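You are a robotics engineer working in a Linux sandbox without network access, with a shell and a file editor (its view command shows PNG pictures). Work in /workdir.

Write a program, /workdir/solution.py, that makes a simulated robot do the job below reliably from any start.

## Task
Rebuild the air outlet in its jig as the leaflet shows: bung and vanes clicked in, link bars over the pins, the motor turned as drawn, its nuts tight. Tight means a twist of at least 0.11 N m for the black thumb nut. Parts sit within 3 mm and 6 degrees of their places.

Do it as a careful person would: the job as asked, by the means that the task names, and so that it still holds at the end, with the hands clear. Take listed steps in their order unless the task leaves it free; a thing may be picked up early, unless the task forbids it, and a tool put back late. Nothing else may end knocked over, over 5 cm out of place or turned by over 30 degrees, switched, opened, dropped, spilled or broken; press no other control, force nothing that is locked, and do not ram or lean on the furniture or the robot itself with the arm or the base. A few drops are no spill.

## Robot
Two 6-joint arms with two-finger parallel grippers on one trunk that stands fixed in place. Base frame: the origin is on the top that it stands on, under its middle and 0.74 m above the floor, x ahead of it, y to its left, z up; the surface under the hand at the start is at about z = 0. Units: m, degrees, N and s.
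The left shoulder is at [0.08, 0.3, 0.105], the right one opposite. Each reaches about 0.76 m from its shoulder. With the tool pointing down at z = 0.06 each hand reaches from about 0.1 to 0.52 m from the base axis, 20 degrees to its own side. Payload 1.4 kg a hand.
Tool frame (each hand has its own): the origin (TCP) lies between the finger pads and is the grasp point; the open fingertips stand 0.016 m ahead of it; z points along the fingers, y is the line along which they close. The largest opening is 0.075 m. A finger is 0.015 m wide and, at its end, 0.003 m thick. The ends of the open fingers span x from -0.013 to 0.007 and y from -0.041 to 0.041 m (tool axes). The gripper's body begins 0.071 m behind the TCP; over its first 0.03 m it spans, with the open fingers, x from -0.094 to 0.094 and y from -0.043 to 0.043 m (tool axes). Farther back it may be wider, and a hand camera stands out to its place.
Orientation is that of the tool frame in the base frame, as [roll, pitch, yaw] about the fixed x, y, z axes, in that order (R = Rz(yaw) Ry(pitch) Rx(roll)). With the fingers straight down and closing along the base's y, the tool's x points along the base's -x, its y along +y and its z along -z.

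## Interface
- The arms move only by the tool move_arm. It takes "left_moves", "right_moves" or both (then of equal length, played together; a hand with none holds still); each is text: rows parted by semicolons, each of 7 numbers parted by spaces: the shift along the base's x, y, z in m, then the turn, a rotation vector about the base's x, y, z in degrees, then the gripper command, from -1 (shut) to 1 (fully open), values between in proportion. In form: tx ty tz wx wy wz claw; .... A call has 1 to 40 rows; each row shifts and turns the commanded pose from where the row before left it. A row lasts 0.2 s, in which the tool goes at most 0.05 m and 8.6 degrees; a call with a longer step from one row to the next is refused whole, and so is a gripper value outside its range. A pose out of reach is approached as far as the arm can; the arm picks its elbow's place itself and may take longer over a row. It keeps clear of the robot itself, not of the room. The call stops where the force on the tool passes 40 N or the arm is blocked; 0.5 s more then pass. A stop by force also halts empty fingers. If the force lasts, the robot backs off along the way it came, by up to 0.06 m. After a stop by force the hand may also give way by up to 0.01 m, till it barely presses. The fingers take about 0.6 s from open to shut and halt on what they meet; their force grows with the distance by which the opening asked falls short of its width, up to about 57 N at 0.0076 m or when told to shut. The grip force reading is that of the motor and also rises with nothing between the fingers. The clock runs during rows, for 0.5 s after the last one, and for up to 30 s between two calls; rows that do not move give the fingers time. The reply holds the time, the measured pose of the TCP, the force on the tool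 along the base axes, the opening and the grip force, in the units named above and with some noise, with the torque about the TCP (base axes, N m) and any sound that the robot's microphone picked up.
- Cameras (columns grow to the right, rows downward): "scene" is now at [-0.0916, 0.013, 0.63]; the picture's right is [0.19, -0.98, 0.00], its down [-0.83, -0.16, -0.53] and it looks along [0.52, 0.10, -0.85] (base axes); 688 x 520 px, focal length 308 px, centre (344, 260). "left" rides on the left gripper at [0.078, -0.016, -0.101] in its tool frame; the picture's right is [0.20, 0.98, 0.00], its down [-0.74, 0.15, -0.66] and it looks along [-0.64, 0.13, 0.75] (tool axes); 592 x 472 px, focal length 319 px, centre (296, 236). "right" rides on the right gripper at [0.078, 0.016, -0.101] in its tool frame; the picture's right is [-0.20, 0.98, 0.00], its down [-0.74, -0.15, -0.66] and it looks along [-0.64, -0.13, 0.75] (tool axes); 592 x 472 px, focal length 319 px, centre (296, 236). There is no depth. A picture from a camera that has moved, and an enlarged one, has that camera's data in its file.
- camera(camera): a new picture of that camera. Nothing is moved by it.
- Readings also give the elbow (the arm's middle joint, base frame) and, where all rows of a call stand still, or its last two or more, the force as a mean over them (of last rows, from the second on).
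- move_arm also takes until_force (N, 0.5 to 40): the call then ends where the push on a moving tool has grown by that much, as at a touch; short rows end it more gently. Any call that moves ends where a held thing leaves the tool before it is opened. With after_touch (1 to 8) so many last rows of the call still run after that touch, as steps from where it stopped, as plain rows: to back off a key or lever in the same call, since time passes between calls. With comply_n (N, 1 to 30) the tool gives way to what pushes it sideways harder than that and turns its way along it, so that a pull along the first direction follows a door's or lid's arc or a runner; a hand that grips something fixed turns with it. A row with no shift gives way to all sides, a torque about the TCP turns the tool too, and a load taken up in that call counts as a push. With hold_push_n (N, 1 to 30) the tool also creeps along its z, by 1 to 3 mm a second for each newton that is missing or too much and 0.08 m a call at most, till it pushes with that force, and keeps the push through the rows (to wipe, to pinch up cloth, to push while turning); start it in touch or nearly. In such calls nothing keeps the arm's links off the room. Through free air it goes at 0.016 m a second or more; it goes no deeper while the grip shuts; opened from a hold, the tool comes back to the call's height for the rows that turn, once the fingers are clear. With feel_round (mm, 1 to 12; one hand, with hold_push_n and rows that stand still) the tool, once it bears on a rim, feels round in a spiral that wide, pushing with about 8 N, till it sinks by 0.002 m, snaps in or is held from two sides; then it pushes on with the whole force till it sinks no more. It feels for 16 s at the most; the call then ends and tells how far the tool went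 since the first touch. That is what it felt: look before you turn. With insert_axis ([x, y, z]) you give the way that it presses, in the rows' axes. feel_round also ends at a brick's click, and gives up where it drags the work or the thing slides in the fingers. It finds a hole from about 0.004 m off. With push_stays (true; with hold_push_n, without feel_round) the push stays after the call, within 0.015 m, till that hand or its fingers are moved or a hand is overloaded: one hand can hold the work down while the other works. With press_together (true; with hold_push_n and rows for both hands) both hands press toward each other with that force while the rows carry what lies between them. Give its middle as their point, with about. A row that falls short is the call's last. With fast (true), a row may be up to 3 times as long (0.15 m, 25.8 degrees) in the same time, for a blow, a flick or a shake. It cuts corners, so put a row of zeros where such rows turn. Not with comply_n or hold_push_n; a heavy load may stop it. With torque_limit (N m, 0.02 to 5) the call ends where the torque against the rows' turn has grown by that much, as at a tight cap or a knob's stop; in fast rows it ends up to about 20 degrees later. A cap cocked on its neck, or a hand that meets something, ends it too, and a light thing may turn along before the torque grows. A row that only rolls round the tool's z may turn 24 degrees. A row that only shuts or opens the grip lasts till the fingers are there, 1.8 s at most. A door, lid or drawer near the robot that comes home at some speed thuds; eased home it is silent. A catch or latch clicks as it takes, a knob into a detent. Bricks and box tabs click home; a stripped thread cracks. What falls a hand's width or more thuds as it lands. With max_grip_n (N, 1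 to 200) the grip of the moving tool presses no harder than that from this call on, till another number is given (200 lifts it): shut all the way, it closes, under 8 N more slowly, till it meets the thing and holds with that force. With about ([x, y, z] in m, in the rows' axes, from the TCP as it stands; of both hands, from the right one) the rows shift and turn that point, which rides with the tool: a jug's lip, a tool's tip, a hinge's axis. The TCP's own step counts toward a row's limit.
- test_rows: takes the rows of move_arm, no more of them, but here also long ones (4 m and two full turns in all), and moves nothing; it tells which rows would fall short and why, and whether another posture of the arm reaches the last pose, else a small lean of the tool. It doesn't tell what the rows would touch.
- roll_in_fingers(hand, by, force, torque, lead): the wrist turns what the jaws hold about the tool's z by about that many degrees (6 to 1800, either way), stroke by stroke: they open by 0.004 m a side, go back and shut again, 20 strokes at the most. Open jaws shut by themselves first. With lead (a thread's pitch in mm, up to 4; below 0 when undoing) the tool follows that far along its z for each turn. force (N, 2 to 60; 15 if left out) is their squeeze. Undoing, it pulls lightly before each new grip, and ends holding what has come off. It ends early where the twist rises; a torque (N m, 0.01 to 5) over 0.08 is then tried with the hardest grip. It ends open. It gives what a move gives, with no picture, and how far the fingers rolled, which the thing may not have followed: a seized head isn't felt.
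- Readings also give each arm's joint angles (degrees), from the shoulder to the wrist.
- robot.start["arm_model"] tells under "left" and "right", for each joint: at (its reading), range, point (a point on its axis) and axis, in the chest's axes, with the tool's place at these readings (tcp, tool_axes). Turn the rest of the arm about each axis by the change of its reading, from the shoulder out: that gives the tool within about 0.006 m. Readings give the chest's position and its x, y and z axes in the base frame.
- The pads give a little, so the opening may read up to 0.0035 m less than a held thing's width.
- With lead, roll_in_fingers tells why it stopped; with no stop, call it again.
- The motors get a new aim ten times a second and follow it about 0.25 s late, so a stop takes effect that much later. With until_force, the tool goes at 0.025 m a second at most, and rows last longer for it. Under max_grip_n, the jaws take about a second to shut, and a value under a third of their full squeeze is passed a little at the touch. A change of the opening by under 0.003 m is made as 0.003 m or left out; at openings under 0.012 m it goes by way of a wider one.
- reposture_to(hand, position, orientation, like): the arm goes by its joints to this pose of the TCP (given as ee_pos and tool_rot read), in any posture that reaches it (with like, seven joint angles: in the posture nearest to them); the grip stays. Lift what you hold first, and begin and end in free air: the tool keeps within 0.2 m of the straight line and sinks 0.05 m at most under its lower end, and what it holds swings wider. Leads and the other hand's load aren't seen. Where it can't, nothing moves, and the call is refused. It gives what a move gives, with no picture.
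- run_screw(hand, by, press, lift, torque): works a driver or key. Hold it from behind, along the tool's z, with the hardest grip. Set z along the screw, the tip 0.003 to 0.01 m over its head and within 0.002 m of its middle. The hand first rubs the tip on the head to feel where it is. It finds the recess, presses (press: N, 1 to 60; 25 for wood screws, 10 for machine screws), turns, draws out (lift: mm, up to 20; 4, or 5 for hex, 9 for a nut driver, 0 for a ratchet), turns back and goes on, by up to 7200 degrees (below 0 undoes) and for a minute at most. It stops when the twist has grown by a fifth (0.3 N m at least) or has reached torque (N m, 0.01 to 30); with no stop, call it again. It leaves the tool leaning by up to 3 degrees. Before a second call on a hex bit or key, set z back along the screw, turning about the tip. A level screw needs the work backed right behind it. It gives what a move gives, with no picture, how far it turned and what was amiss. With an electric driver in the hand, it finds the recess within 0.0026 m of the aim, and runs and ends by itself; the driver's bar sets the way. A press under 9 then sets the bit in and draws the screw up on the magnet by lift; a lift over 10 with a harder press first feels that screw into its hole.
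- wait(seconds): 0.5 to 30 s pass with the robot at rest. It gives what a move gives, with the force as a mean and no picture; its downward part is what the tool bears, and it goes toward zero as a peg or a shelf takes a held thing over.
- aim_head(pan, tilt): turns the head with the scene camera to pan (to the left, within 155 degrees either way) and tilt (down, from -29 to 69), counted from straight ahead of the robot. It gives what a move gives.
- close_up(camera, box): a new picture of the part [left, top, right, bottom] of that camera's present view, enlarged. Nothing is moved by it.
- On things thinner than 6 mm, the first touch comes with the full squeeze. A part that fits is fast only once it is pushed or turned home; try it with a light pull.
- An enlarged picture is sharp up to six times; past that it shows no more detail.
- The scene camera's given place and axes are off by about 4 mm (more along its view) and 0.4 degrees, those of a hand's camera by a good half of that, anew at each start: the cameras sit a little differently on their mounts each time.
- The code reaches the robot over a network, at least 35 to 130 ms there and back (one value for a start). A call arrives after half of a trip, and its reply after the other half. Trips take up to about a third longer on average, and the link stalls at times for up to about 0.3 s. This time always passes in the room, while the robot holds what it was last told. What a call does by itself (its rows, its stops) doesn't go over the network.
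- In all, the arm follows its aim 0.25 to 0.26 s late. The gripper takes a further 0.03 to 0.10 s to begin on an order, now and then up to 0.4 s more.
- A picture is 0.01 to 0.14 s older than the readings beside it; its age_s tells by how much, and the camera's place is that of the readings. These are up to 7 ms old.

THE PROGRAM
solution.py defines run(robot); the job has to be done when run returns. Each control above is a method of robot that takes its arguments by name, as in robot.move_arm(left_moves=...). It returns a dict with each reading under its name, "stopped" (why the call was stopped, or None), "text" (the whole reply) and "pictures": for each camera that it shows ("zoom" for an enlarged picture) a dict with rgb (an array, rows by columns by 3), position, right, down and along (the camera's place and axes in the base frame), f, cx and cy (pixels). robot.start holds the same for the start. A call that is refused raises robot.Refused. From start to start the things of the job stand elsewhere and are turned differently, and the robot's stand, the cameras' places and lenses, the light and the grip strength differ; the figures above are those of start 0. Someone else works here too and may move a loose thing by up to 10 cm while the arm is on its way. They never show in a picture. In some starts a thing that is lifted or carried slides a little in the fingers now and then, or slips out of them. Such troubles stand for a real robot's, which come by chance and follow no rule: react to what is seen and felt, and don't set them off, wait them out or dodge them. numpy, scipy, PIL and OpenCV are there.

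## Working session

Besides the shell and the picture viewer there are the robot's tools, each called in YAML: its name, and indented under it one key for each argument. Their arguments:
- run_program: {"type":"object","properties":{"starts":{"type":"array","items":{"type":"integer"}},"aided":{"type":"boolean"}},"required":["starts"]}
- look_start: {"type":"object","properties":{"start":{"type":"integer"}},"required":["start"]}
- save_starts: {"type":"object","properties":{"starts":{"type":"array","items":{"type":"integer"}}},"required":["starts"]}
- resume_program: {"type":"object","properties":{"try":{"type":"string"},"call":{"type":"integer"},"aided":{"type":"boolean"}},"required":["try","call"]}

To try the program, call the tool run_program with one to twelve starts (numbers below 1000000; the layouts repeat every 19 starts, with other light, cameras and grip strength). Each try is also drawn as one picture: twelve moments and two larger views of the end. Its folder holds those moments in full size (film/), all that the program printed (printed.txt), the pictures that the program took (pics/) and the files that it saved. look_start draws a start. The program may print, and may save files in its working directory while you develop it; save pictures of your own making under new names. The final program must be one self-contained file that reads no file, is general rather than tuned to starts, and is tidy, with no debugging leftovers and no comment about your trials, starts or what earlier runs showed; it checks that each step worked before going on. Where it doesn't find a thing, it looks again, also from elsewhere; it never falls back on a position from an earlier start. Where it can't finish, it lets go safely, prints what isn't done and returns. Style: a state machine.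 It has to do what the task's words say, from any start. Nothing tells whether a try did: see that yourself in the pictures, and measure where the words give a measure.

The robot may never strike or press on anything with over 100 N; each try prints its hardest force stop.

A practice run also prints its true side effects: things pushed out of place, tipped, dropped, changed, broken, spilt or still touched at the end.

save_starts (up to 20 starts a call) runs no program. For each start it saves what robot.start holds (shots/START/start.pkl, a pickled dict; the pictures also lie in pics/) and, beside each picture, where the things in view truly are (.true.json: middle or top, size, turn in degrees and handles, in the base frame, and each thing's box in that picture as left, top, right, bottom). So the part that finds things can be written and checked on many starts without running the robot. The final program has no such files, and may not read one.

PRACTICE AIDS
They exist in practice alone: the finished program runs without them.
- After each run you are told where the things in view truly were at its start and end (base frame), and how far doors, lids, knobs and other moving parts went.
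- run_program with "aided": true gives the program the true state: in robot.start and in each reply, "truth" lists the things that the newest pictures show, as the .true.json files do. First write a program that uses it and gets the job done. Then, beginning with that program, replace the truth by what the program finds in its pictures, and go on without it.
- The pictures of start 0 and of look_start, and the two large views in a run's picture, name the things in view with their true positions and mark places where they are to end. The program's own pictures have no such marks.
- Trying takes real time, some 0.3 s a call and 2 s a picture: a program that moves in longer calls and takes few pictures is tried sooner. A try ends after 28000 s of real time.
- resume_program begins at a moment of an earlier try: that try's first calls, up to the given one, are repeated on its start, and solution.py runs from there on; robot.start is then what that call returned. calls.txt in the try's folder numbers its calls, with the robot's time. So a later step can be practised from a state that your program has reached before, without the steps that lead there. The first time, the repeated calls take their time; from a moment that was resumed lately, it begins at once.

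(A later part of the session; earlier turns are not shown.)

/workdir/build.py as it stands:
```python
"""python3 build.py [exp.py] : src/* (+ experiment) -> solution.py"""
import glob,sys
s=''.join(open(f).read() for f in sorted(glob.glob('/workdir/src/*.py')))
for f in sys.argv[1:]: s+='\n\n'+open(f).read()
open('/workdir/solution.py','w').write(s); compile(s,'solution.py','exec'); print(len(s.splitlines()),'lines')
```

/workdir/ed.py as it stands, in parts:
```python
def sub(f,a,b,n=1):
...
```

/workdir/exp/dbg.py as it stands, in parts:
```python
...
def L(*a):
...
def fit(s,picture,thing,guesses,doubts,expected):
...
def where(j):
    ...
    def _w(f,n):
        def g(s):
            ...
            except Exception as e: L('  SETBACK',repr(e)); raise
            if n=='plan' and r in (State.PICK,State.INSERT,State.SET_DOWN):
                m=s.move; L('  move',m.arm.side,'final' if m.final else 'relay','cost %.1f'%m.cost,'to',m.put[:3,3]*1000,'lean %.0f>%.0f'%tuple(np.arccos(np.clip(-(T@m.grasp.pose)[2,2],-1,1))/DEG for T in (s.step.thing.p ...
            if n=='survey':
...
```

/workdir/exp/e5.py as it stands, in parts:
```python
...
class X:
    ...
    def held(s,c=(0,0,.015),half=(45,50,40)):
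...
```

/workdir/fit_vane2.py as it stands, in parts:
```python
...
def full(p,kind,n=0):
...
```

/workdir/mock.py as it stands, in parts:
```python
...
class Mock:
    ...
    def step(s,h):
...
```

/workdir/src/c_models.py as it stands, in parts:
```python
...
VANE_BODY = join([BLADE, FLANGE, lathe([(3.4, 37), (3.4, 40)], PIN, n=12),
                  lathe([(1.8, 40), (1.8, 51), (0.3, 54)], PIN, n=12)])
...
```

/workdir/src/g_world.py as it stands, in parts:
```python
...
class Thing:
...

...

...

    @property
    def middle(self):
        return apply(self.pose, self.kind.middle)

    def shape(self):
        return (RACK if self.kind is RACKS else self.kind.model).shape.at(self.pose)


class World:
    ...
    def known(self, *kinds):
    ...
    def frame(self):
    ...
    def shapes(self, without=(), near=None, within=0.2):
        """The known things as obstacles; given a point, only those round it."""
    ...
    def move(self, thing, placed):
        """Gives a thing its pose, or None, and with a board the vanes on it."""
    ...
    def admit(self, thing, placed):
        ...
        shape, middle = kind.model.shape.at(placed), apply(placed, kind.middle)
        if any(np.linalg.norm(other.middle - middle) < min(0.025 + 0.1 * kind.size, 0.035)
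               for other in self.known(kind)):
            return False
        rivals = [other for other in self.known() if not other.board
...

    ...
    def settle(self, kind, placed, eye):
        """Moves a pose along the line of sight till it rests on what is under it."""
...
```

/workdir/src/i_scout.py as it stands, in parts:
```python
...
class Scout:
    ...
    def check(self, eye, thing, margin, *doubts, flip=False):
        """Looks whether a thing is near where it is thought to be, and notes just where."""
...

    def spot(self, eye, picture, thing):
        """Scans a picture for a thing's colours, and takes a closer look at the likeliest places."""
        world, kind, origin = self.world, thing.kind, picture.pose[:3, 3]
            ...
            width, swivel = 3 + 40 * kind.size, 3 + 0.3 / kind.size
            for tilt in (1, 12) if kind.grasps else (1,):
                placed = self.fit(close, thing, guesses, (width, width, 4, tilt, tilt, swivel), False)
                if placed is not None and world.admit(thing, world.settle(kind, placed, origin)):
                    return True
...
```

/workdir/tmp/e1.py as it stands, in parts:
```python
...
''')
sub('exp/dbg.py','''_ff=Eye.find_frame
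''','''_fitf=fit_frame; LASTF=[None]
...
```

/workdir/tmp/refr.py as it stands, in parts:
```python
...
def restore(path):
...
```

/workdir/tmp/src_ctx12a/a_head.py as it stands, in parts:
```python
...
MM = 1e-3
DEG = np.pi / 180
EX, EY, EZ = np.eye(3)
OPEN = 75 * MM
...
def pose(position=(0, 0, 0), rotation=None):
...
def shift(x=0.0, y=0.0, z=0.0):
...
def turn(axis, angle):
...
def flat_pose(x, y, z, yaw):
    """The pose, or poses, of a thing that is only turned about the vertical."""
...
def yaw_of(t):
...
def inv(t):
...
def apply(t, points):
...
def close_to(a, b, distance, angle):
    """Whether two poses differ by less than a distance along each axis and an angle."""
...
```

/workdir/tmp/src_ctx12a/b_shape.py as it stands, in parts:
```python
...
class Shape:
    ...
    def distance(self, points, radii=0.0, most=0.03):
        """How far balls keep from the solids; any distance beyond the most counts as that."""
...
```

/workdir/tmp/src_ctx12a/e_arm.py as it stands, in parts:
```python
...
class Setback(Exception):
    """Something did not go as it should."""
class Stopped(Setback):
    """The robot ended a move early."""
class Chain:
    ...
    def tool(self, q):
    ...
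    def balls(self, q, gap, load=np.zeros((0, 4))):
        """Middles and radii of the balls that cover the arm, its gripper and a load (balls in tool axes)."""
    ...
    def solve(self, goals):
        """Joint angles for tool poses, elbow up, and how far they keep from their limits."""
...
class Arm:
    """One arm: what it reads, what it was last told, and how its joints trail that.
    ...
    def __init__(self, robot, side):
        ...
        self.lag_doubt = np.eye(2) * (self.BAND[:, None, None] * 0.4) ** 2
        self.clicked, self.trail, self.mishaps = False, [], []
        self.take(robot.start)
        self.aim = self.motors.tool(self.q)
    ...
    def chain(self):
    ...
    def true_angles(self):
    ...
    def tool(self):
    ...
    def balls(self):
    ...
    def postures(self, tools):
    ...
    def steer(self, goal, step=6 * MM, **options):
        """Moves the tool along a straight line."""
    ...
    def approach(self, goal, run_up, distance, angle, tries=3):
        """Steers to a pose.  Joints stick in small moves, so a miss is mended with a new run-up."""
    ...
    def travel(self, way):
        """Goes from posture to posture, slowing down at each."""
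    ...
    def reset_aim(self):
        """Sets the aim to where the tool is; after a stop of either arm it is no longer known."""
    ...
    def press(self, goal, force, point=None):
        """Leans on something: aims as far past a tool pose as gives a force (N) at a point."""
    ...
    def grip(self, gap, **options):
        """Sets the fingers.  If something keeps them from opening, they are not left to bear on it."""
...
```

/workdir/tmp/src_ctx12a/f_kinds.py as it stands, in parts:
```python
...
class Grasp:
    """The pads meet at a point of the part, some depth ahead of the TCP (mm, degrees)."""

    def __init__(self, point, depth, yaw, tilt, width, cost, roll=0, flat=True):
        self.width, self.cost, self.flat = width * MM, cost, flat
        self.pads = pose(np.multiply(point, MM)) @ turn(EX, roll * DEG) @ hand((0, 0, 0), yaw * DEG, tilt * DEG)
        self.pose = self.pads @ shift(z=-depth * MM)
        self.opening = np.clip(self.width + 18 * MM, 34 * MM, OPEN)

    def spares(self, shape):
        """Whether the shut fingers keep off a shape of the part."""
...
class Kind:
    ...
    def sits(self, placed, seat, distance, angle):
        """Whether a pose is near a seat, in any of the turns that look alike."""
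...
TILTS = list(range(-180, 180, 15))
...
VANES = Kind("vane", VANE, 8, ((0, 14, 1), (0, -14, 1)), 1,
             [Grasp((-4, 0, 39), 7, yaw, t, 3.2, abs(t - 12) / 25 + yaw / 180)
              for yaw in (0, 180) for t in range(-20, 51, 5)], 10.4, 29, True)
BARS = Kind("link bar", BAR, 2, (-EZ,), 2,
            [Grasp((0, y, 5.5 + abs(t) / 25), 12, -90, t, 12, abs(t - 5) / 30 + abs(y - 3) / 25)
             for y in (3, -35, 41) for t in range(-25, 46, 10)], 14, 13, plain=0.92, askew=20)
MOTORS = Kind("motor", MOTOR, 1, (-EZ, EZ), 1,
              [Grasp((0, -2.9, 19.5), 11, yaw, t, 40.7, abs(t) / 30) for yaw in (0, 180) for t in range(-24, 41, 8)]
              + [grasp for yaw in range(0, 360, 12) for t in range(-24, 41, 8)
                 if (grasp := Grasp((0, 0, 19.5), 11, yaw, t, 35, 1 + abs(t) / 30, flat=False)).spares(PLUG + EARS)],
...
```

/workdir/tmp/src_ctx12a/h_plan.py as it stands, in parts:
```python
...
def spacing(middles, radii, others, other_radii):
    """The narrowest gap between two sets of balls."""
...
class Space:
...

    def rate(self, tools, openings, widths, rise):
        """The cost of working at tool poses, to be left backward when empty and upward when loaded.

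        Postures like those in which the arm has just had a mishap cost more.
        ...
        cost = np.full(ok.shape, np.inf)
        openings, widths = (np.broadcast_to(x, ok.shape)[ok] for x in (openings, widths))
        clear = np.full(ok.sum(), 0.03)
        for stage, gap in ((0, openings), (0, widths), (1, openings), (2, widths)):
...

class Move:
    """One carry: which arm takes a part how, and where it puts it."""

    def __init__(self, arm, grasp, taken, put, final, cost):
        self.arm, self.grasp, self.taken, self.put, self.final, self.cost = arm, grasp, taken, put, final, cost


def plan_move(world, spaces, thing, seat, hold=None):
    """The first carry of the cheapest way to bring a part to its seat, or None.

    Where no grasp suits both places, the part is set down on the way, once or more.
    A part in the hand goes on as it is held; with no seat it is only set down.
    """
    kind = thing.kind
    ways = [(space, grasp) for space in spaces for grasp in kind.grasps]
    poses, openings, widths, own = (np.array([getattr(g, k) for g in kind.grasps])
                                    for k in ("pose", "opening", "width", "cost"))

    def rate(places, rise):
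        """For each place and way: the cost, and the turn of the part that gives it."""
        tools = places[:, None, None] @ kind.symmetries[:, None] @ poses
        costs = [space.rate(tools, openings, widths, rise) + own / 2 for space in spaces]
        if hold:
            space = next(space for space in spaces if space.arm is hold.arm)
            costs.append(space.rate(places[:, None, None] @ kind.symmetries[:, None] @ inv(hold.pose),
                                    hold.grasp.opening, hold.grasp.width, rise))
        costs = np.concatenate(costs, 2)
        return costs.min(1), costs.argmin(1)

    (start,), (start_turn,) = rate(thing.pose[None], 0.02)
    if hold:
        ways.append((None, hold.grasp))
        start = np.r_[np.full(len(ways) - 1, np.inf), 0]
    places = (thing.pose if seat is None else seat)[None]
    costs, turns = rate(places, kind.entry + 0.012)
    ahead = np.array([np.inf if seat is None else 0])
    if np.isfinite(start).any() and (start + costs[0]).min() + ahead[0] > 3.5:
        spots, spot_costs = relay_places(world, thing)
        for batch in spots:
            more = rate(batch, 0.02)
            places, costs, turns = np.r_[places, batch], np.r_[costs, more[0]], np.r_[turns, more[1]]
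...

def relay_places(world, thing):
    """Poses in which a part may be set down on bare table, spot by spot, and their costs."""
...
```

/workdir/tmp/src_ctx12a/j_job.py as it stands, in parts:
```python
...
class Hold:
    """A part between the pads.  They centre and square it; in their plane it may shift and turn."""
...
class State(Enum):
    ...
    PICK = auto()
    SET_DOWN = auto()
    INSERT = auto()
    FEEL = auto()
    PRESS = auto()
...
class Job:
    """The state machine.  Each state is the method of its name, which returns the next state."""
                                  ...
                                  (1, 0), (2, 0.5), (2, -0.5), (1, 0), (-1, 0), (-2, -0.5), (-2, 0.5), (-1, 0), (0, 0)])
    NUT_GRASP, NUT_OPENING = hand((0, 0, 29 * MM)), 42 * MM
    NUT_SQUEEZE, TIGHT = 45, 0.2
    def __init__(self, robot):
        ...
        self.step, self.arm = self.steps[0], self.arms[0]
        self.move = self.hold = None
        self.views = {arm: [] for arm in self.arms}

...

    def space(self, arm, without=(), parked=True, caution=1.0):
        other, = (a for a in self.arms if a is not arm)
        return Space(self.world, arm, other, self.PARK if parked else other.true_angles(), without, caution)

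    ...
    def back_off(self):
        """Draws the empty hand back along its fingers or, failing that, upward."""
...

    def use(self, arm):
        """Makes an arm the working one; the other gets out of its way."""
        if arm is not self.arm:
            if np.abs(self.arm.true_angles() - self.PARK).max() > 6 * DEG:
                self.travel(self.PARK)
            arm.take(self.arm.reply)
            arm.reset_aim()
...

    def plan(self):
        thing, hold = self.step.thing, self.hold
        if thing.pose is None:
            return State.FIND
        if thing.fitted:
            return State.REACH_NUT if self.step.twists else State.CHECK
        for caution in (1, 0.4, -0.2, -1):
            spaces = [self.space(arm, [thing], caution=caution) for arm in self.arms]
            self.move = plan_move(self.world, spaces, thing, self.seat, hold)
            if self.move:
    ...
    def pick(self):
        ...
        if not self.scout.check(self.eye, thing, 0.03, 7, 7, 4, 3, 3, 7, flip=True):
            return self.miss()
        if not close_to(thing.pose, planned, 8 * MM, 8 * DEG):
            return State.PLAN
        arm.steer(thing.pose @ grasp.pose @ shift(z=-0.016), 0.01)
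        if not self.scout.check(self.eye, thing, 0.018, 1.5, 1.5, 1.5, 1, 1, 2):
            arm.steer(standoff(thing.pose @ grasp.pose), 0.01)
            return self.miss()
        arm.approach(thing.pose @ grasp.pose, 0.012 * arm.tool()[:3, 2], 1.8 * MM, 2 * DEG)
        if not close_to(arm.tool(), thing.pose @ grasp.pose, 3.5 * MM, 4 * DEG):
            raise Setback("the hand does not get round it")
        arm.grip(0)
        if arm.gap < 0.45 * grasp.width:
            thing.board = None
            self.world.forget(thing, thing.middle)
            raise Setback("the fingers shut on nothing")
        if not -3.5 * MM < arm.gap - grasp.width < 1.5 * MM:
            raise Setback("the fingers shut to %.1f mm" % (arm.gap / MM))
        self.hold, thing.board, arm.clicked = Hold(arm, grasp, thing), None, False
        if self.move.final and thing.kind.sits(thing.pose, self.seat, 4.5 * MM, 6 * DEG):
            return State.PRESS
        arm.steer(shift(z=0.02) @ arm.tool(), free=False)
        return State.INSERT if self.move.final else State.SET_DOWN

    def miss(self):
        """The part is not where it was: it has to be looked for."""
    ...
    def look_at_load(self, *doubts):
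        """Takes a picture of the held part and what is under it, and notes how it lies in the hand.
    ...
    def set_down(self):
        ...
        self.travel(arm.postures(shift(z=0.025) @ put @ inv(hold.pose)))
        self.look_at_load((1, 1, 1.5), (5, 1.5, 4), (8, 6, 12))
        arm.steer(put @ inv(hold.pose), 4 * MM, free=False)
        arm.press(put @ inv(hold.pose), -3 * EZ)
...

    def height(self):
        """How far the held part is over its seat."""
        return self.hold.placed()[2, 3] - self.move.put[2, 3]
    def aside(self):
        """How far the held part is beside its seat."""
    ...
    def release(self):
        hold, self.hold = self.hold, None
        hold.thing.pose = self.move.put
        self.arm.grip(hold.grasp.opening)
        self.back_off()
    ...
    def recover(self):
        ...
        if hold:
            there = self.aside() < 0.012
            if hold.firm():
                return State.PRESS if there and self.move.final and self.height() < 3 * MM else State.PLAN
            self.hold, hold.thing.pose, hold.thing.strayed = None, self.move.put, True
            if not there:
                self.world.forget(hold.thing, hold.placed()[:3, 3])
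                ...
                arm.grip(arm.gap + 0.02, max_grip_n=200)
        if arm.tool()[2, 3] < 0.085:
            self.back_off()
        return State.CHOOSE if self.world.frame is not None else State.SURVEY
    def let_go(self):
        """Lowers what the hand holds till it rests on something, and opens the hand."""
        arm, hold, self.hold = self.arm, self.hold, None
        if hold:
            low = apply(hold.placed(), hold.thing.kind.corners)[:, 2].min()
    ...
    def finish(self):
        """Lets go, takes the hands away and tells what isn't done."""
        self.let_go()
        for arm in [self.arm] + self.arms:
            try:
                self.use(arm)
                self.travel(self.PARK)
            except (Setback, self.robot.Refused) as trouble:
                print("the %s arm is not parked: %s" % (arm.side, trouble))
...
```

View /workdir/tmp/fv.png

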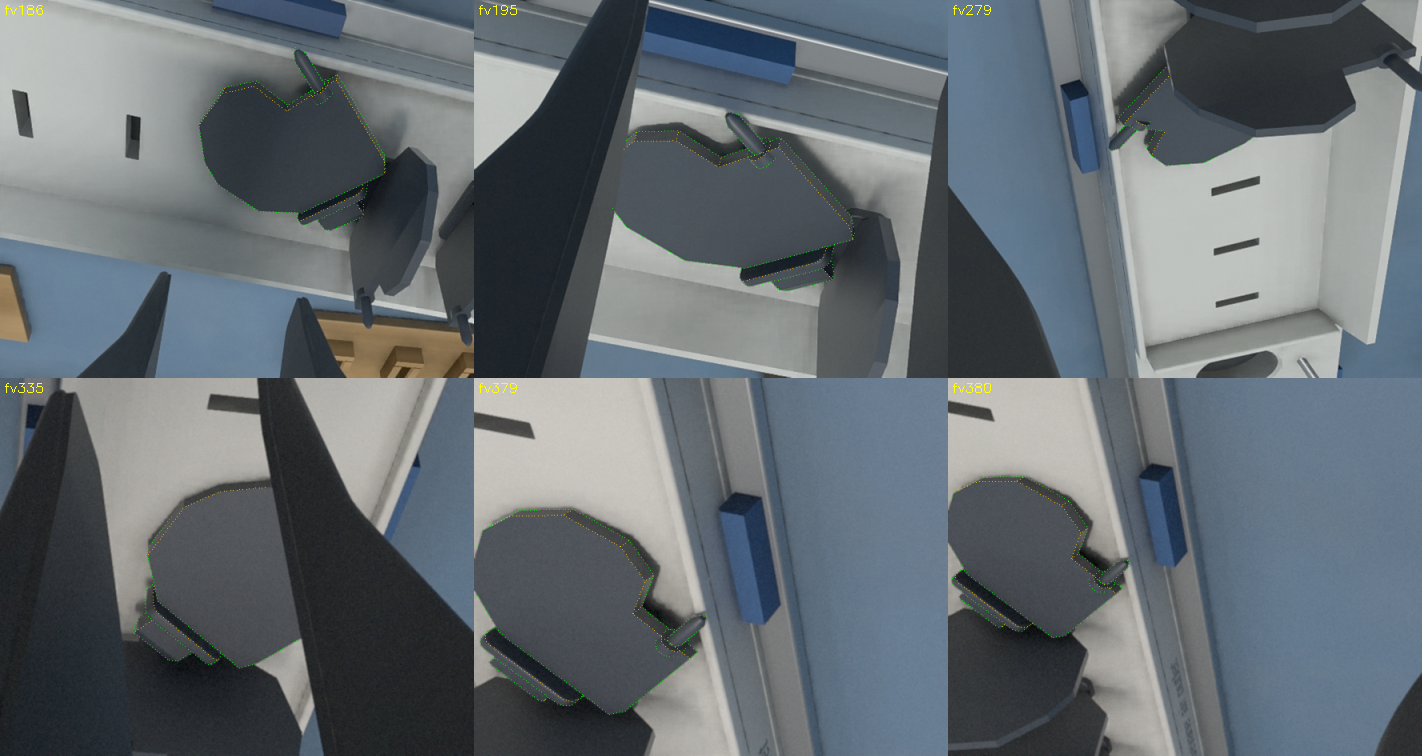

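```bash
cd /workdir && grep -n -i -B4 "SETBACK.*\(slip\|left the\|leav\|held\)" runs/0{23,27,31,33}_*/log.txt | cut -c1-230 | head -70
```

```text
runs/023_start26/log.txt-548- 418       steer [0.4 0.1 0.1] off [ 0.5 -0.  27.3] [-0.2 -0.2  0.1] F[ 0.5  0.4 -2.3] gap 33.3
runs/023_start26/log.txt-549- 419       steer [-0.3  1.6 -0.2] off [-0.4  1.8 18. ] [0.3 0.2 0. ] F[-0.3  0.8  1.5] gap 33.3
runs/023_start26/log.txt-550- 420       steer [-1.   0.7 -0.6] off [-1.1  0.7 26.6] [0.2 0.3 0. ] F[-0.2 -0.3 -2.9] gap 33.3
runs/023_start26/log.txt-551- 421    !! None stopped in row 5 (right hand): the held thing left the tool; the commanded pose is now the measured one
runs/023_start26/log.txt:552: 421   SETBACK Stopped('stopped in row 5 (right hand): the held thing left the tool; the commanded pose is now the measured one')
--
runs/027_start33/log.txt-498- 405       swing -90>90 at 90 M [-2.  3. -3.] off [0.5 0.5 0.4] F[3.2 1.9 0.8] gap 41.6
runs/027_start33/log.txt-499- 405 nut 1 wind t822 real1033 right F[3.2 1.9 0.8] gap 41.6
runs/027_start33/log.txt-500- 407    !! None stopped in row 15 (right hand): the held thing left the tool; the commanded pose is now the measured one
runs/027_start33/log.txt-501- 408       swing 90>-90 at -6 M [1. 0. 0.] off [12.7  6.1 -0.3] F[-0.4  0.1 -0.2] gap 0.0
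runs/027_start33/log.txt:502: 408   SETBACK Stopped('stopped in row 15 (right hand): the held thing left the tool; the commanded pose is now the measured one')
--
runs/027_start41/log.txt-541- 445       swing -90>90 at 90 M [-8.  4. -3.] off [1.4 2.1 1.3] F[4.3 1.2 0.9] gap 42.4
runs/027_start41/log.txt-542- 445 nut 1 wind t900 real1149 right F[4.3 1.2 0.9] gap 42.4
runs/027_start41/log.txt-543- 447    !! None stopped in row 25 (right hand): the held thing left the tool; the commanded pose is now the measured one
runs/027_start41/log.txt-544- 448       swing 90>-90 at -78 M [0. 3. 2.] off [ 8.4 -8.6 -0.5] F[0.4 0.7 0.2] gap 0.0
runs/027_start41/log.txt:545: 448   SETBACK Stopped('stopped in row 25 (right hand): the held thing left the tool; the commanded pose is now the measured one')
--
runs/027_start41/log.txt-553- 456       steer [1.1 0.5 1.9] F[-0.9 -1.2  2.1] gap 42.0
runs/027_start41/log.txt-554- 456 nut 1 wind t924 real1176 right F[-0.9 -1.2  2.1] gap 42.0
runs/027_start41/log.txt-555- 458    !! None stopped in row 21 (right hand): the held thing left the tool; the commanded pose is now the measured one
runs/027_start41/log.txt-556- 459       swing 90>-90 at -45 M [ 0.  3. -2.] off [13.   0.1 -0.6] F[-0.4  0.6  0. ] gap 0.0
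runs/027_start41/log.txt:557: 459   SETBACK Stopped('stopped in row 21 (right hand): the held thing left the tool; the commanded pose is now the measured one')
--
runs/027_start41/log.txt-565- 466       steer [-1.6 -1.1 -1.4] F[0.  0.2 1.5] gap 42.0
runs/027_start41/log.txt-566- 466 nut 1 wind t947 real1199 right F[0.  0.2 1.5] gap 42.0
runs/027_start41/log.txt-567- 468    !! None stopped in row 16 (right hand): the held thing left the tool; the commanded pose is now the measured one
runs/027_start41/log.txt-568- 469       swing 90>-90 at -12 M [-1.  1. -2.] off [13.6  5.1 -1.3] F[-0.2 -0.3  0.1] gap 0.0
runs/027_start41/log.txt:569: 469   SETBACK Stopped('stopped in row 16 (right hand): the held thing left the tool; the commanded pose is now the measured one')
--
runs/027_start41/log.txt-577- 476       steer [1.2 1.3 1.3] F[0.  0.3 0.9] gap 42.0
runs/027_start41/log.txt-578- 476 nut 1 wind t968 real1221 right F[0.  0.3 0.9] gap 42.0
runs/027_start41/log.txt-579- 478    !! None stopped in row 13 (right hand): the held thing left the tool; the commanded pose is now the measured one
runs/027_start41/log.txt-580- 479       swing 90>-90 at 10 M [-3.  3. -2.] off [10.8  9.8  2.1] F[-0.7  0.8  0.2] gap 0.0
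runs/027_start41/log.txt:581: 479   SETBACK Stopped('stopped in row 13 (right hand): the held thing left the tool; the commanded pose is now the measured one')
--
runs/027_start41/log.txt-589- 486       steer [-1.1 -0.1  0.7] F[-0.2  0.7  1.3] gap 42.0
runs/027_start41/log.txt-590- 486 nut 1 wind t986 real1244 right F[-0.2  0.7  1.3] gap 42.0
runs/027_start41/log.txt-591- 488    !! None stopped in row 13 (right hand): the held thing left the tool; the commanded pose is now the measured one
runs/027_start41/log.txt-592- 489       swing 90>-90 at 7 M [ 0. -1. -6.] off [11.1  8.7  2. ] F[-0.7 -0.9 -0.5] gap 0.0
runs/027_start41/log.txt:593: 489   SETBACK Stopped('stopped in row 13 (right hand): the held thing left the tool; the commanded pose is now the measured one')
--
runs/027_start41/log.txt-601- 496       steer [-0.6  0.8  0.3] F[-0.1 -1.2  1.6] gap 42.0
runs/027_start41/log.txt-602- 496 nut 1 wind t1004 real1268 right F[-0.1 -1.2  1.6] gap 42.0
runs/027_start41/log.txt-603- 498    !! None stopped in row 13 (right hand): the held thing left the tool; the commanded pose is now the measured one
runs/027_start41/log.txt-604- 499       swing 90>-90 at 12 M [-3.  0. -4.] off [10.3  9.9  0.8] F[-0.5  0.8 -0.1] gap 0.0
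runs/027_start41/log.txt:605: 499   SETBACK Stopped('stopped in row 13 (right hand): the held thing left the tool; the commanded pose is now the measured one')
--
runs/027_start41/log.txt-613- 506       steer [-0.3 -0.5 -0.5] F[-0.2  0.1  1. ] gap 42.0
runs/027_start41/log.txt-614- 506 nut 1 wind t1022 real1293 right F[-0.2  0.1  1. ] gap 42.0
runs/027_start41/log.txt-615- 508    !! None stopped in row 14 (right hand): the held thing left the tool; the commanded pose is now the measured one
runs/027_start41/log.txt-616- 509       swing 90>-90 at 4 M [-1.  4. -5.] off [11.5  8.4  0.5] F[ 0.2  0.1 -0.3] gap 0.0
runs/027_start41/log.txt:617: 509   SETBACK Stopped('stopped in row 14 (right hand): the held thing left the tool; the commanded pose is now the measured one')
--
runs/027_start41/log.txt-625- 516       steer [0.3 0.4 2. ] F[-0.2 -0.3  1.5] gap 42.0
runs/027_start41/log.txt-626- 516 nut 1 wind t1041 real1317 right F[-0.2 -0.3  1.5] gap 42.0
runs/027_start41/log.txt-627- 518    !! None stopped in row 14 (right hand): the held thing left the tool; the commanded pose is now the measured one
runs/027_start41/log.txt-628- 519       swing 90>-90 at 5 M [-7.  0. -7.] off [11.1  8.5  2. ] F[ 0.3  0.4 -0.5] gap 0.0
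runs/027_start41/log.txt:629: 519   SETBACK Stopped('stopped in row 14 (right hand): the held thing left the tool; the commanded pose is now the measured one')
--
runs/031_start46/log.txt-482- 382       steer [-0.8 -0.4 -0.4] F[-1.9  0.   5.1] gap 35.5
runs/031_start46/log.txt-483- 384       steer [-0.1  0.5 -6.5] off [-176.2  286.5   -3.7] [-80.5 -61.5  81. ] F[-1.5  0.7 -2.6] gap 16.3
runs/031_start46/log.txt-484- 384 nut 1 insert t735 real828 right off [-176.2  286.5   -3.7] [-80.5 -61.5  81. ] F[-1.5  0.7 -2.6] gap 16.3
runs/031_start46/log.txt-485- 385    !! thud stopped in row 24 (right hand): the held thing left the tool; the commanded pose is now the measured one
runs/031_start46/log.txt:486: 386   SETBACK Stopped('stopped in row 24 (right hand): the held thing left the tool; the commanded pose is now the measured one')
--
runs/031_start55/log.txt-587- 480       steer [-0.2 -0.2 -0.7] F[ 0.6 -0.6  5.1] gap 41.4
runs/031_start55/log.txt-588- 482       steer [ 0.5 -0.1  0.6] off [ 155.1 -327.6   27.5] [17.7 -5.7  8. ] F[ 0.5  0.2 -2.3] gap 22.5
runs/031_start55/log.txt-589- 482 nut 2 set_down t1019 real1257 right off [ 155.1 -327.6   27.5] [17.7 -5.7  8. ] F[ 0.5  0.2 -2.3] gap 22.5
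runs/031_start55/log.txt-590- 483    !! None stopped in row 26 (right hand): the held thing left the tool; the commanded pose is now the measured one
```

```bash
cd /workdir && grep -c "SETBACK.*\(slip\|left the\)" runs/0{23,27,31,33}_*/log.txt | grep -v ":0"; grep -B7 "SETBACK.*\(slip\|left the\)" runs/033_start63/log.txt | cut -c1-200 | head -30; cat tmp/sl.py | head -20; python3 tmp/sl.py 033 | cut -c1-200 | head -40
```

```text
runs/023_start26/log.txt:1
runs/027_start33/log.txt:1
runs/027_start41/log.txt:8
runs/031_start46/log.txt:1
runs/031_start55/log.txt:1
runs/033_start63/log.txt:2
 173    fit vane board OK sup 0.81 n483 col 0.71 sh 1.00 at [ 453.1 -179.4   36.3] yaw 2 up 1.00 moved [ 0.7  0.2 -1.7 -0.1  0.3  0. ] n067
 174       steer [-2.2 -0.5 -2.1] F[0.4 0.4 1.2] gap 34.1
 175    fit vane board OK sup 0.88 n478 col 0.57 sh 0.52 at [ 452.9 -179.8   36. ] yaw 2 up 1.00 moved [-0.3 -0.4 -0.3 -0.   0.1 -0. ] n068
 176       steer [0.4 0.5 0.2] F[-0.1  1.1  1.3] gap 34.1
 178       steer [ 0.1  0.1 -3.1] off [ 132.1 -124.2   13.7] [-0.3  0.6  1.8] F[-0.6 -0.1 -1.7] gap 2.4
 178 vane 5 insert t297 real479 right off [ 132.1 -124.2   13.7] [-0.3  0.6  1.8] F[-0.6 -0.1 -1.7] gap 2.4
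 179    !! None stopped in row 19 (right hand): the held thing left the tool; the commanded pose is now the measured one
 180   SETBACK Stopped('stopped in row 19 (right hand): the held thing left the tool; the commanded pose is now the measured one')
--
 775       steer [-0.9 -0.1  0.8] F[ 0.   0.8 -2.2] gap 35.8
 776       steer [-1.2  1.4  1.9] F[-3.   0.3  9. ] gap 35.8
 777       steer [0.3 0.7 0.7] F[ 0.7  1.4 -2.6] gap 35.8
 778       steer [-0.7 -0.1  1.9] F[-2.7  2.  10.7] gap 35.8
 780       steer [-0.1  0.4 -1.6] off [ 129.1 -375.4   13.6] [-14.8 -28.  146.8] F[-0.9 -0.4 -2.3] gap 16.8
 780 nut 2 set_down t1578 real2256 right off [ 129.1 -375.4   13.6] [-14.8 -28.  146.8] F[-0.9 -0.4 -2.3] gap 16.8
 782    !! None stopped in row 6 (right hand): the held thing left the tool; the commanded pose is now the measured one
 783   SETBACK Stopped('stopped in row 6 (right hand): the held thing left the tool; the commanded pose is now the measured one')
import sys,re,glob
import numpy as np
for run in sorted(sum((glob.glob('runs/%s_*/log.txt'%a) for a in sys.argv[1:]),[])):
    out=[];n=0
    for l in open(run):
        m=re.match(r'\s*(\d+) (\S.*?) (\w+) t(\d+) real\d+ (\w+)',l)
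        if m: name,state,t=m.group(2),m.group(3),m.group(4)
        m=re.search(r'held .* shift \[(.*?)\] \[(.*?)\]',l)
        if m:
            v=np.array(m.group(1).split(),float); w=np.array(m.group(2).split(),float)
            if np.linalg.norm(v)>3.3: out.append('%s t%s %s r%.0f'%(name,t,np.round(v).astype(int),np.linalg.norm(w)))
        if 'left the tool' in l and 'SETBACK' in l and state!='wind': out.append('%s t%s OUT'%(name,t))
    if out: print(run[5:16],' | '.join(out))
033_start58 nut 2 t928 [ 0 -1 -3] r2
033_start63 vane 5 t297 OUT | nut 2 t1578 OUT
033_start65 vane 3 t333 [-2  0 -4] r1
033_start67 vane 4 t288 [ 1  0 -7] r2 | nut 1 t683 [ 0 -1 -4] r2
```

```bash
cd /workdir && python3 - <<'EOF'
from ed import sub
# kinds
sub('f','''    """The pads meet at a point of the part, some depth ahead of the TCP (mm, degrees)."""

    def __init__(self, point, depth, yaw, tilt, width, cost, roll=0, flat=True):
        self.width, self.cost, self.flat = width * MM, cost, flat
''','''    """The pads meet at a point of the part, some depth ahead of the TCP (mm, degrees).

    Where that leaves only the very tips, the hand goes down by touch before it shuts.
    """

    def __init__(self, point, depth, yaw, tilt, width, cost, roll=0, flat=True):
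        self.width, self.cost, self.flat, self.by_touch = width * MM, cost, flat, depth > 14
''')
sub('f','''              for yaw in (0, 180) for t in range(-20, 51, 5)], 10.4, 29, True)
''','''              for yaw in (0, 180) for t in range(-20, 51, 5)]
             + [Grasp((-4, 0, 31), 14.5 if abs(t) >= 60 else 9, yaw, t, 56, 9, flat=False)
                for yaw in (90, -90) for t in TILTS if abs(t) <= 120]
             + [grasp for yaw in (90, -90) for t in TILTS
                if (grasp := Grasp((0, 0, -8), 12.5, yaw, t, 16.5, 8, flat=False)).spares(VANE_BODY)],
             10.4, 29, True, plain=0.68)
''')
sub('f','''        self.opening = np.clip(self.width + 18 * MM, 34 * MM, OPEN)
''','''        self.opening = np.clip(self.width + 18 * MM, 34 * MM, 66 * MM)
''')
# world
sub('g','''        if any(np.linalg.norm(other.middle - middle) < min(0.025 + 0.1 * kind.size, 0.035)
               for other in self.known(kind)):
''','''        apart = 0.012 if kind is VANES else min(0.025 + 0.1 * kind.size, 0.035)
        if any(np.linalg.norm(other.middle - middle) < apart for other in self.known(kind)):
''')
# scout
sub('i','''            for tilt in (1, 12) if kind.grasps else (1,):
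                placed = self.fit(close, thing, guesses, (width, width, 4, tilt, tilt, swivel), False)
''','''            rounds = [(guesses, tilt) for tilt in ((1, 12) if kind.grasps else (1,))]
            if kind is VANES:
                rounds = ((self.fallen(middle, lean, origin), 9) for lean in (86, 57, 28))
            for guesses, tilt in rounds:
                placed = self.fit(close, thing, guesses, (width, width, 4, tilt, tilt, swivel), False)
''')
sub('i','''    def spot(self, eye, picture, thing):
''','''    def fallen(self, middle, lean, origin):
        """All turns of a vane that leans by some degrees to either side: its colours don't tell them apart."""
        return [self.world.settle(VANES, flat_pose(*middle, yaw * DEG) @ turn(EX, side * DEG) @ pose(-VANES.middle),
                                  origin) for yaw in range(0, 360, 30) for side in (lean, -lean)]

    def spot(self, eye, picture, thing):
''')
# plan
s=open('src/h_plan.py').read()
a=s.index('class Move:'); b=s.index('def relay_places')
s=s[:a]+'''class Move:
    """One carry: which arm takes a part how, and where it puts it or which other arm takes it how."""

    def __init__(self, arm, grasp, taken, put, final, taker, cost):
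        self.arm, self.grasp, self.taken, self.put = arm, grasp, taken, put
        self.final, self.taker, self.cost = final, taker, cost


def plan_move(world, spaces, thing, seat, hold=None):
    """The first carry of the cheapest way to bring a part to its seat, or None.

    Where no grasp suits both places, the part is set down on the way, once or more.
    A fallen vane can't be stood on the table, so it goes from hand to hand in the air.
    A part in the hand goes on as it is held.
    """
    kind = thing.kind
    groups = [(space, kind.grasps, np.array([grasp.pose for grasp in kind.grasps])) for space in spaces]
    groups += [(space, [hold.grasp], inv(hold.pose)[None]) for space in spaces if hold and space.arm is hold.arm]
    ways = [(space.arm, grasp) for space, grasps, _ in groups for grasp in grasps]
    own = np.array([grasp.cost / 2 for _, grasp in ways])

    def rate(places, rise):
        """For each place and way: the cost, and the turn of the part that gives it."""
        costs = np.concatenate([space.rate(places[:, None, None] @ kind.symmetries[:, None] @ tools, grasps, rise)
                                for space, grasps, tools in groups], 2)
        return costs.min(1) + own, costs.argmin(1)

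    (start,), (start_turn,) = rate(thing.pose[None], 0.02)
    if hold:
        start = np.r_[np.full(len(ways) - 1, np.inf), 0]
    places, ahead, meetings = seat[None], np.zeros(1), {}
    costs, turns = rate(places, kind.entry + 0.012)
    if kind is VANES and np.isfinite(start).any() and (start + costs[0] + own).min() > 8:
        takers = dict(zip(spaces, costs[0, :2 * len(kind.grasps)].reshape(2, -1).copy()))
        offers = []
        for giver, grasps, tools in groups:
            taker, = (space for space in spaces if space is not giver)
            grasp = kind.grasps[takers[taker].argmin()]
            offers += [(cost + takers[taker].min(), place, (taker.arm, grasp))
                       for cost, place in zip(*meeting_places(giver, grasps, tools, taker, grasp))]
        for way, (cost, *meeting) in enumerate(offers):
            if cost < costs[0, way] + own[way]:
                costs[0, way], meetings[way] = cost, meeting
    if np.isfinite(start).any() and (start + costs[0]).min() > 3.5:
        spots, spot_costs = relay_places(world, thing)
        for batch in spots:
            more = rate(batch, 0.02)
            places, costs, turns = np.r_[places, batch], np.r_[costs, more[0]], np.r_[turns, more[1]]
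        spot_costs = np.r_[0, spot_costs] + 2.5
        ahead = np.r_[ahead, spot_costs[1:] + (50 if hold else np.inf)]
        for _ in range(3):
            holding = (costs + ahead[:, None]).min(0)
            holding[2 * len(kind.grasps):] = np.inf
            ahead[1:] = np.minimum(ahead, spot_costs + (costs + holding).min(1))[1:]
    total = start + costs + ahead[:, None]
    place, way = np.unravel_index(total.argmin(), total.shape)
    if not np.isfinite(total.min()):
        return None
    put, taker = places[place] @ kind.symmetries[turns[place, way]], None
    if place == 0 and way in meetings:
        put, taker = meetings[way]
    return Move(*ways[way], kind.symmetries[start_turn[way]], put, place == 0 and not taker, taker, total.min())


def meeting_places(giver, grasps, tools, taker, grasp):
    """For each way of holding a vane, the cost and pose of the best place in the air for the other hand to take it."""
    places = np.array([flat_pose(x, y, 0.17, yaw * DEG) @ turn(EX, lean * DEG) @ pose(-VANES.middle)
                       for x, y in ((0.22, 0), (0.3, 0.06), (0.3, -0.06))
                       for yaw in range(0, 360, 15) for lean in range(-75, 76, 15)])
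    taking = taker.rate(places @ grasp.pose, [grasp], 0)
    best = np.argsort(taking)[:120]
    places = places[best]
    costs = giver.rate(places[:, None] @ tools, grasps, 0) + taking[best, None]
    place, way = np.nonzero(np.isfinite(costs))
    hands = [space.chain.balls(space.chain.solve(places[place] @ held)[0], gap) for space, held, gap in (
        (giver, tools[way], np.array([g.opening for g in grasps])[way]), (taker, grasp.pose, grasp.opening))]
    room = spacing(*hands[0], *hands[1])
    costs[place, way] += np.where(room > 8 * MM, np.maximum(0, 1 - room / 0.03), np.inf)
    return costs.min(0), places[costs.argmin(0)]


'''+s[b:]
open('src/h_plan.py','w').write(s)
sub('h','''    def rate(self, tools, openings, widths, rise):
        """The cost of working at tool poses, to be left backward when empty and upward when loaded.
''','''    def rate(self, tools, grasps, rise):
        """The cost of some grasps at tool poses, to be left backward when empty and upward when loaded.
''')
sub('h','''        openings, widths = (np.broadcast_to(x, ok.shape)[ok] for x in (openings, widths))
''','''        openings, widths = (np.broadcast_to(x, ok.shape)[ok] for x in zip(*((g.opening, g.width) for g in grasps)))
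''')
# arm
sub('e','''        self.clicked, self.trail, self.mishaps = False, [], []
''','''        self.hold, self.clicked, self.trail, self.mishaps = None, False, [], []
''')
# job
sub('j','''    SET_DOWN = auto()
''','''    SET_DOWN = auto()
    HAND_OVER = auto()
''')
sub('j','''        self.move = self.hold = None
''','''        self.move = None
''')
sub('j','''    @property
    def seat(self):
''','''    @property
    def hold(self):
        return self.arm.hold

    @property
    def seat(self):
''')
sub('j','''    def space(self, arm, without=(), parked=True, caution=1.0):
        other, = (a for a in self.arms if a is not arm)
''','''    def other(self, arm):
        return self.arms[arm is self.arms[0]]

    def space(self, arm, without=(), parked=True, caution=1.0):
        other = self.other(arm)
''')
sub('j','''    def use(self, arm):
        """Makes an arm the working one; the other gets out of its way."""
        if arm is not self.arm:
            if np.abs(self.arm.true_angles() - self.PARK).max() > 6 * DEG:
                self.travel(self.PARK)
''','''    def use(self, arm, alone=True):
        """Makes an arm the working one.  If it is to work alone, the other gets out of its way."""
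        if arm is not self.arm:
            if alone and np.abs(self.arm.true_angles() - self.PARK).max() > 6 * DEG:
                self.travel(self.PARK)
''')
sub('j','''    def plan(self):
        thing, hold = self.step.thing, self.hold
        if thing.pose is None:
''','''    def plan(self):
        """Chooses the next carry, for the hand that holds the part or for either."""
        thing = self.step.thing
        if self.other(self.arm).hold:
            thing.pose = self.other(self.arm).hold.placed()
            self.use(self.other(self.arm))
        hold = self.hold
        if thing.pose is None:
''')
sub('j','''        if hold:
            return State.INSERT if self.move.final else State.SET_DOWN
        thing.pose = thing.pose @ self.move.taken
        return State.PICK
''','''        if hold:
            return self.delivery()
        thing.pose = thing.pose @ self.move.taken
        return State.PICK

    def delivery(self):
        return State.INSERT if self.move.final else State.HAND_OVER if self.move.taker else State.SET_DOWN
''')
sub('j','''            return self.miss()
        arm.approach(thing.pose @ grasp.pose, 0.012 * arm.tool()[:3, 2], 1.8 * MM, 2 * DEG)
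        if not close_to(arm.tool(), thing.pose @ grasp.pose, 3.5 * MM, 4 * DEG):
            raise Setback("the hand does not get round it")
        arm.grip(0)
''','''            return self.miss()
        self.seize(grasp)
        if self.move.final and thing.kind.sits(thing.pose, self.seat, 4.5 * MM, 6 * DEG):
            return State.PRESS
        arm.steer(shift(z=0.02) @ arm.tool(), free=False)
        return self.delivery()

    def seize(self, grasp):
        """Brings the open hand round the part, shuts it, and checks that it has the part as planned."""
        arm, thing = self.arm, self.step.thing
        arm.approach(thing.pose @ grasp.pose, 0.012 * arm.tool()[:3, 2], 1.8 * MM, 2 * DEG)
        if not close_to(arm.tool(), thing.pose @ grasp.pose, 3.5 * MM, 4 * DEG):
            raise Setback("the hand does not get round it")
        if grasp.by_touch:
            arm.press(thing.pose @ grasp.pose, -2.5 * EZ)
        arm.grip(0)
''')
sub('j','''        self.hold, thing.board, arm.clicked = Hold(arm, grasp, thing), None, False
        if self.move.final and thing.kind.sits(thing.pose, self.seat, 4.5 * MM, 6 * DEG):
            return State.PRESS
        arm.steer(shift(z=0.02) @ arm.tool(), free=False)
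        return State.INSERT if self.move.final else State.SET_DOWN
''','''        arm.hold, thing.board, arm.clicked = Hold(arm, grasp, thing), None, False
''')
sub('j','''        self.look_at_load((1, 1, 1.5), (5, 1.5, 4), (8, 6, 12))
''','''        self.look_at_load(*self.SLIDES)
''',-1)
sub('j','''    NUT_GRASP, NUT_OPENING''','''    SLIDES = (1, 1, 1.5), (5, 1.5, 4), (8, 6, 12)
    NUT_GRASP, NUT_OPENING''')
sub('j','''    def height(self):
''','''    def hand_over(self):
        """Holds the part out for the other hand, and lets go once that has it."""
        giver, hold, (taker, grasp) = self.arm, self.hold, self.move.taker
        self.travel(giver.postures(self.move.put @ inv(hold.pose)))
        self.look_at_load(*self.SLIDES)
        hold.thing.pose = hold.placed()
        self.use(taker, alone=False)
        self.travel(taker.postures(hold.thing.pose @ grasp.pose @ shift(z=-0.05)))
        taker.grip(grasp.opening)
        taker.steer(hold.thing.pose @ grasp.pose @ shift(z=-0.028))
        self.scout.check(self.eye, hold.thing, 0.02, 3, 3, 3, 2, 2, 2)
        self.seize(grasp)
        giver.hold = None
        self.use(giver, alone=False)
        giver.grip(hold.grasp.opening)
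        self.back_off()
        return State.PLAN

    def height(self):
''')
sub('j','''        hold, self.hold = self.hold, None
        hold.thing.pose = self.move.put
''','''        hold, self.arm.hold = self.hold, None
        hold.thing.pose = self.move.put
''')
sub('j','''            there = self.aside() < 0.012
''','''            there = self.aside() < 0.012 and not self.move.taker
''')
sub('j','''            self.hold, hold.thing.pose, hold.thing.strayed = None, self.move.put, True
''','''            arm.hold, hold.thing.pose, hold.thing.strayed = None, self.move.put, True
''')
sub('j','''        if arm.tool()[2, 3] < 0.085:
''','''        if arm.tool()[2, 3] < 0.085 or self.other(arm).hold:
''')
sub('j','''        arm, hold, self.hold = self.arm, self.hold, None
''','''        arm, hold, self.arm.hold = self.arm, self.hold, None
''')
sub('j','''        self.let_go()
        for arm in [self.arm] + self.arms:
            try:
                self.use(arm)
                self.travel(self.PARK)
''','''        for arm in self.arm, self.other(self.arm):
            try:
                self.use(arm, alone=False)
                self.let_go()
                self.travel(self.PARK)
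''')
sub('exp/dbg.py',"(State.PICK,State.INSERT,State.SET_DOWN)","(State.PICK,State.INSERT,State.SET_DOWN,State.HAND_OVER)")
sub('exp/dbg.py',"'final' if m.final else 'relay'","'final' if m.final else 'meet' if m.taker else 'relay','w%.0f'%(m.grasp.width*1000)")
EOF
python3 - <<'EOF'
import sys; sys.path.insert(0,'/workdir')
from dev import *
for g in VANES.grasps:
    if g.width>.01: print(round(g.width*1000), (g.pose[:3,2]).round(2), g.pose[:3,0].round(2), end=' | ') if g.width<.02 else None
print(len(VANES.grasps))
EOF
python3 dry.py 0 4 | cut -c1-900
```

```text
16 [-0. -0.  1.] [0. 1. 0.] | 16 [-0.   -0.26  0.97] [0.   0.97 0.26] | 16 [-0.   -0.5   0.87] [0.   0.87 0.5 ] | 16 [-0.   -0.71  0.71] [0.   0.71 0.71] | 16 [-0.   -0.87  0.5 ] [0.   0.5  0.87] | 16 [-0.   -0.97  0.26] [0.   0.26 0.97] | 16 [-0. -1. -0.] [-0. -0.  1.] | 16 [0.   0.87 0.5 ] [ 0.    0.5  -0.87] | 16 [0.   0.71 0.71] [ 0.    0.71 -0.71] | 16 [0.   0.5  0.87] [ 0.    0.87 -0.5 ] | 16 [0.   0.26 0.97] [ 0.    0.97 -0.26] | 16 [-0.  0.  1.] [ 0. -1.  0.] | 16 [-0.    0.26  0.97] [ 0.   -0.97  0.26] | 16 [-0.    0.5   0.87] [ 0.   -0.87  0.5 ] | 16 [-0.    0.71  0.71] [ 0.   -0.71  0.71] | 16 [-0.    0.87  0.5 ] [ 0.   -0.5   0.87] | 16 [-0.    0.97  0.26] [ 0.   -0.26  0.97] | 16 [-0.  1. -0.] [-0.  0.  1.] | 16 [ 0.   -0.87  0.5 ] [ 0.   -0.5  -0.87] | 16 [ 0.   -0.71  0.71] [ 0.   -0.71 -0.71] | 16 [ 0.   -0.5   0.87] [ 0.   -0.87 -0.5 ] | 16 [ 0.   -0.26  0.97] [ 0.   -0.97 -0.26] | 86
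The outlet is rebuilt.
0: | bu r(518,-312 l14)>(157,-41 l14) c3.8 | bu l(159,-37 l14)>(302,258 l14) c0.3 vl10 c0.5 vl10 c0.5 vl10 c0.6 vl14 c0.6 vr14 c1.3 vr14 c0.8 vr10 c0.5 vr10 c0.2 | li l(382,473 l4)>(335,167 l4) c0.2 | li l(427,453 l14)>(335,1 l14) c1.1 | mo r(370,-339 l0)>(318,-125 l0) c0.1 | nu r(508,-108 l14)>(156,-42 l15) c6.0 | nu r(148,-46 l35)>(345,-131 l54) c1.5 | nu r(222,-186 l36)>(282,-120 l54) c1.4 t23 sim506 calls 265
The outlet is rebuilt.
4: | bu r(520,-459 l14)>(302,5 l14) c1.5 vl14 c1.1 vl19 c1.7 vr19 c1.2 vr14 c1.0 vr10 c0.2 vr10 c0.1 vr10 c0.1 vr10 c0.1 | li l(227,216 l14)>(335,-80 l14) c1.8 | li r(262,178 l25)>(335,-263 l25) c2.9 | mo r(437,-699 l40)>(314,-379 l40) c7.0 | nu r(237,-486 l0)>(163,-146 l0) c4.7 | nu r(167,-152 l41)>(340,-380 l48) c1.9 | nu r(81,-592 l0)>(163,-146 l0) c4.2 | nu r(166,-151 l35)>(283,-377 l54) c1.5 t24 sim532 calls 272
```

```bash
cd /workdir && cat > tmp/fv3.py <<'EOF'
import sys; sys.path.insert(0,'tmp'); sys.path.insert(0,'.')
from refr import *
import time
run='033_start63'; job=restore('runs/%s/snap0181.z'%run); w=job.world; th=job.step.thing
for a in job.arms: a.hold=None; a.mishaps=[]
th.strayed=True
def show(tag):
    t0=time.time()
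    for c in (1,.4,-.2,-1):
        m=plan_move(w,[job.space(a,[th],caution=c) for a in job.arms],th,job.seat)
        if m: break
    if not m: print(tag,'none %.1fs'%(time.time()-t0)); return
    T=th.pose@m.grasp.pose; P=m.put@m.grasp.pose
    print(tag,'c',c,m.arm.side,'w%d'%(m.grasp.width*1000),'lean %.0f>%.0f'%tuple(np.degrees(np.arccos(-X[2,2])) for X in (T,P)),'final' if m.final else 'meet' if m.taker else 'relay','cost %.1f'%m.cost,m.put[:3,3]*1000,'%.1fs'%(time.time()-t0),
      'taker lean %.0f'%np.degrees(np.arccos(-(m.put@m.taker[1].pose)[2,2])) if m.taker else '')
for r in VANES.rests:
    if r[2,1]<0: r63=r
th.pose=flat_pose(.3125,.0234,.021,140*DEG)@r63; show('63')
R=np.random.default_rng(1)
for k in range(10):
    th.pose=flat_pose(R.uniform(.12,.22),R.uniform(-.3,.3),0,R.uniform(0,6.3))@VANES.rests[k%2]; show('table')
for k in range(14):
    while True:
        th.pose=w.frame@flat_pose(R.uniform(-.012,.004),R.uniform(-.09,.02),.021,R.uniform(0,6.3))@VANES.rests[k%2]
        if w.shapes([th]).distance(apply(th.pose,VANES.dots)).min()>-.001: break
    show('deck %d %d'%((inv(w.frame)@th.pose)[1,3]*1000,yaw_of(th.pose)/DEG))
EOF
python3 tmp/fv3.py
```

```text
63 none 0.4s
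table none 0.4s
table c 1 left w16 lean 4>60 meet cost 6.2 [229.16   7.87 150.25] 2.6s taker lean 33
table c 1 right w16 lean 4>60 meet cost 4.6 [229.16  -7.87 150.25] 2.6s taker lean 33
table c 1 left w16 lean 11>60 meet cost 5.2 [231.53  11.96 153.88] 2.8s taker lean 47
table c 1 left w16 lean 4>60 meet cost 4.6 [222.24  11.87 150.25] 2.9s taker lean 33
table c 0.4 left w56 lean 34>34 relay cost 21.5 [136.    -2.74   6.18] 3.4s 
table c 1 right w56 lean 4>30 meet cost 7.1 [213.59 -19.1  158.6 ] 2.7s taker lean 61
table c 1 right w16 lean 4>60 meet cost 4.6 [222.24 -11.87 150.25] 2.5s taker lean 33
table c 1 right w56 lean 4>60 meet cost 6.9 [229.16  -7.87 150.25] 2.6s taker lean 33
table c 1 right w16 lean 26>75 meet cost 6.1 [224.6  -15.96 153.88] 2.7s taker lean 47
deck -64 -134 c 1 right w56 lean 11>75 meet cost 5.9 [229.16  -7.87 150.25] 2.7s taker lean 33
deck -4 -28 c 1 left w56 lean 4>30 meet cost 8.6 [218.75  20.11 158.6 ] 2.7s taker lean 61
deck -8 165 none 0.4s
deck -8 -52 c 1 left w56 lean 26>60 meet cost 10.3 [224.    19.75 158.6 ] 2.6s taker lean 61
deck -38 -88 c 1 left w16 lean 11>60 meet cost 6.6 [224.6   15.96 153.88] 2.5s taker lean 47
deck -12 -113 c 1 right w56 lean 11>75 meet cost 6.8 [222.24 -11.87 150.25] 2.7s taker lean 33
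deck -98 -51 c 1 left w56 lean 4>60 meet cost 7.1 [222.24  11.87 150.25] 3.0s taker lean 33
deck -15 170 c 1 left w16 lean 4>60 meet cost 5.1 [229.16   7.87 150.25] 2.8s taker lean 33
deck -78 -126 c 1 right w56 lean 4>60 meet cost 5.7 [229.16  -7.87 150.25] 2.3s taker lean 33
deck 1 101 c 1 left w16 lean 11>60 meet cost 5.9 [231.53  11.96 153.88] 2.5s taker lean 47
deck -31 -69 c 1 left w56 lean 11>75 meet cost 6.1 [222.24  11.87 150.25] 2.7s taker lean 33
deck -95 174 c 1 right w16 lean 26>60 meet cost 9.1 [226.41 -19.1  158.6 ] 2.5s taker lean 61
deck -26 -147 c 1 right w16 lean 4>60 meet cost 4.7 [229.16  -7.87 150.25] 2.5s taker lean 33
deck -7 -121 none 0.4s
```

```bash
cd /workdir && cat > exp/drop.py <<'EOF'
# ---- lets vanes fall on purpose, to practise the recovery
LIMIT[0]=1500; SKIP[0]=False; Job.MOST_SETBACKS=5
DROP={}; RNG=[None]
_send=Arm.send
def send(s,aims,**k):
    j=JOB[0]
    if j and s.hold and j.step.kind is VANES and STATE[0]=='insert' and j.step.name not in DROP:
        if RNG[0] is None: RNG[0]=np.random.default_rng(int(abs(np.sum(j.scene.whole.pose))*1e6))
        DROP[j.step.name]=RNG[0].random()<(.3,.4,.5,.7,.7,.7,.7,.7)[int(j.step.name[-1])-1]
        if DROP[j.step.name]:
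            n=int(RNG[0].uniform(.25,1)*len(aims)); _send(s,aims[:n],**k); s.claw=-.68; _send(s,list(aims[n:n+3])+[aims[min(n+2,len(aims)-1)]]); s.claw=-1.; _send(s,[s.aim]*3)
            s.reset_aim(); L('DROPPED',(inv(j.world.frame)@s.hold.placed())[:3,3]*1000); raise Stopped('dropped on purpose')
    return _send(s,aims,**k)
Arm.send=send
_ch=Job.choose
def choose(s):
    for st in s.steps:
        if st.kind is not VANES: st.done=True
    return _ch(s)
Job.choose=choose
EOF
sed -i "s/st.kind is not VANES/st.kind is not VANES/" exp/drop.py; python3 build.py exp/dbg.py exp/drop.py; grep -n "LAST.append\|def fit(" exp/dbg.py | head
```

```text
2494 lines
32:    LAST.append((model,picture,guess,f)); return f
35:def fit(s,picture,thing,guesses,doubts,expected):
```

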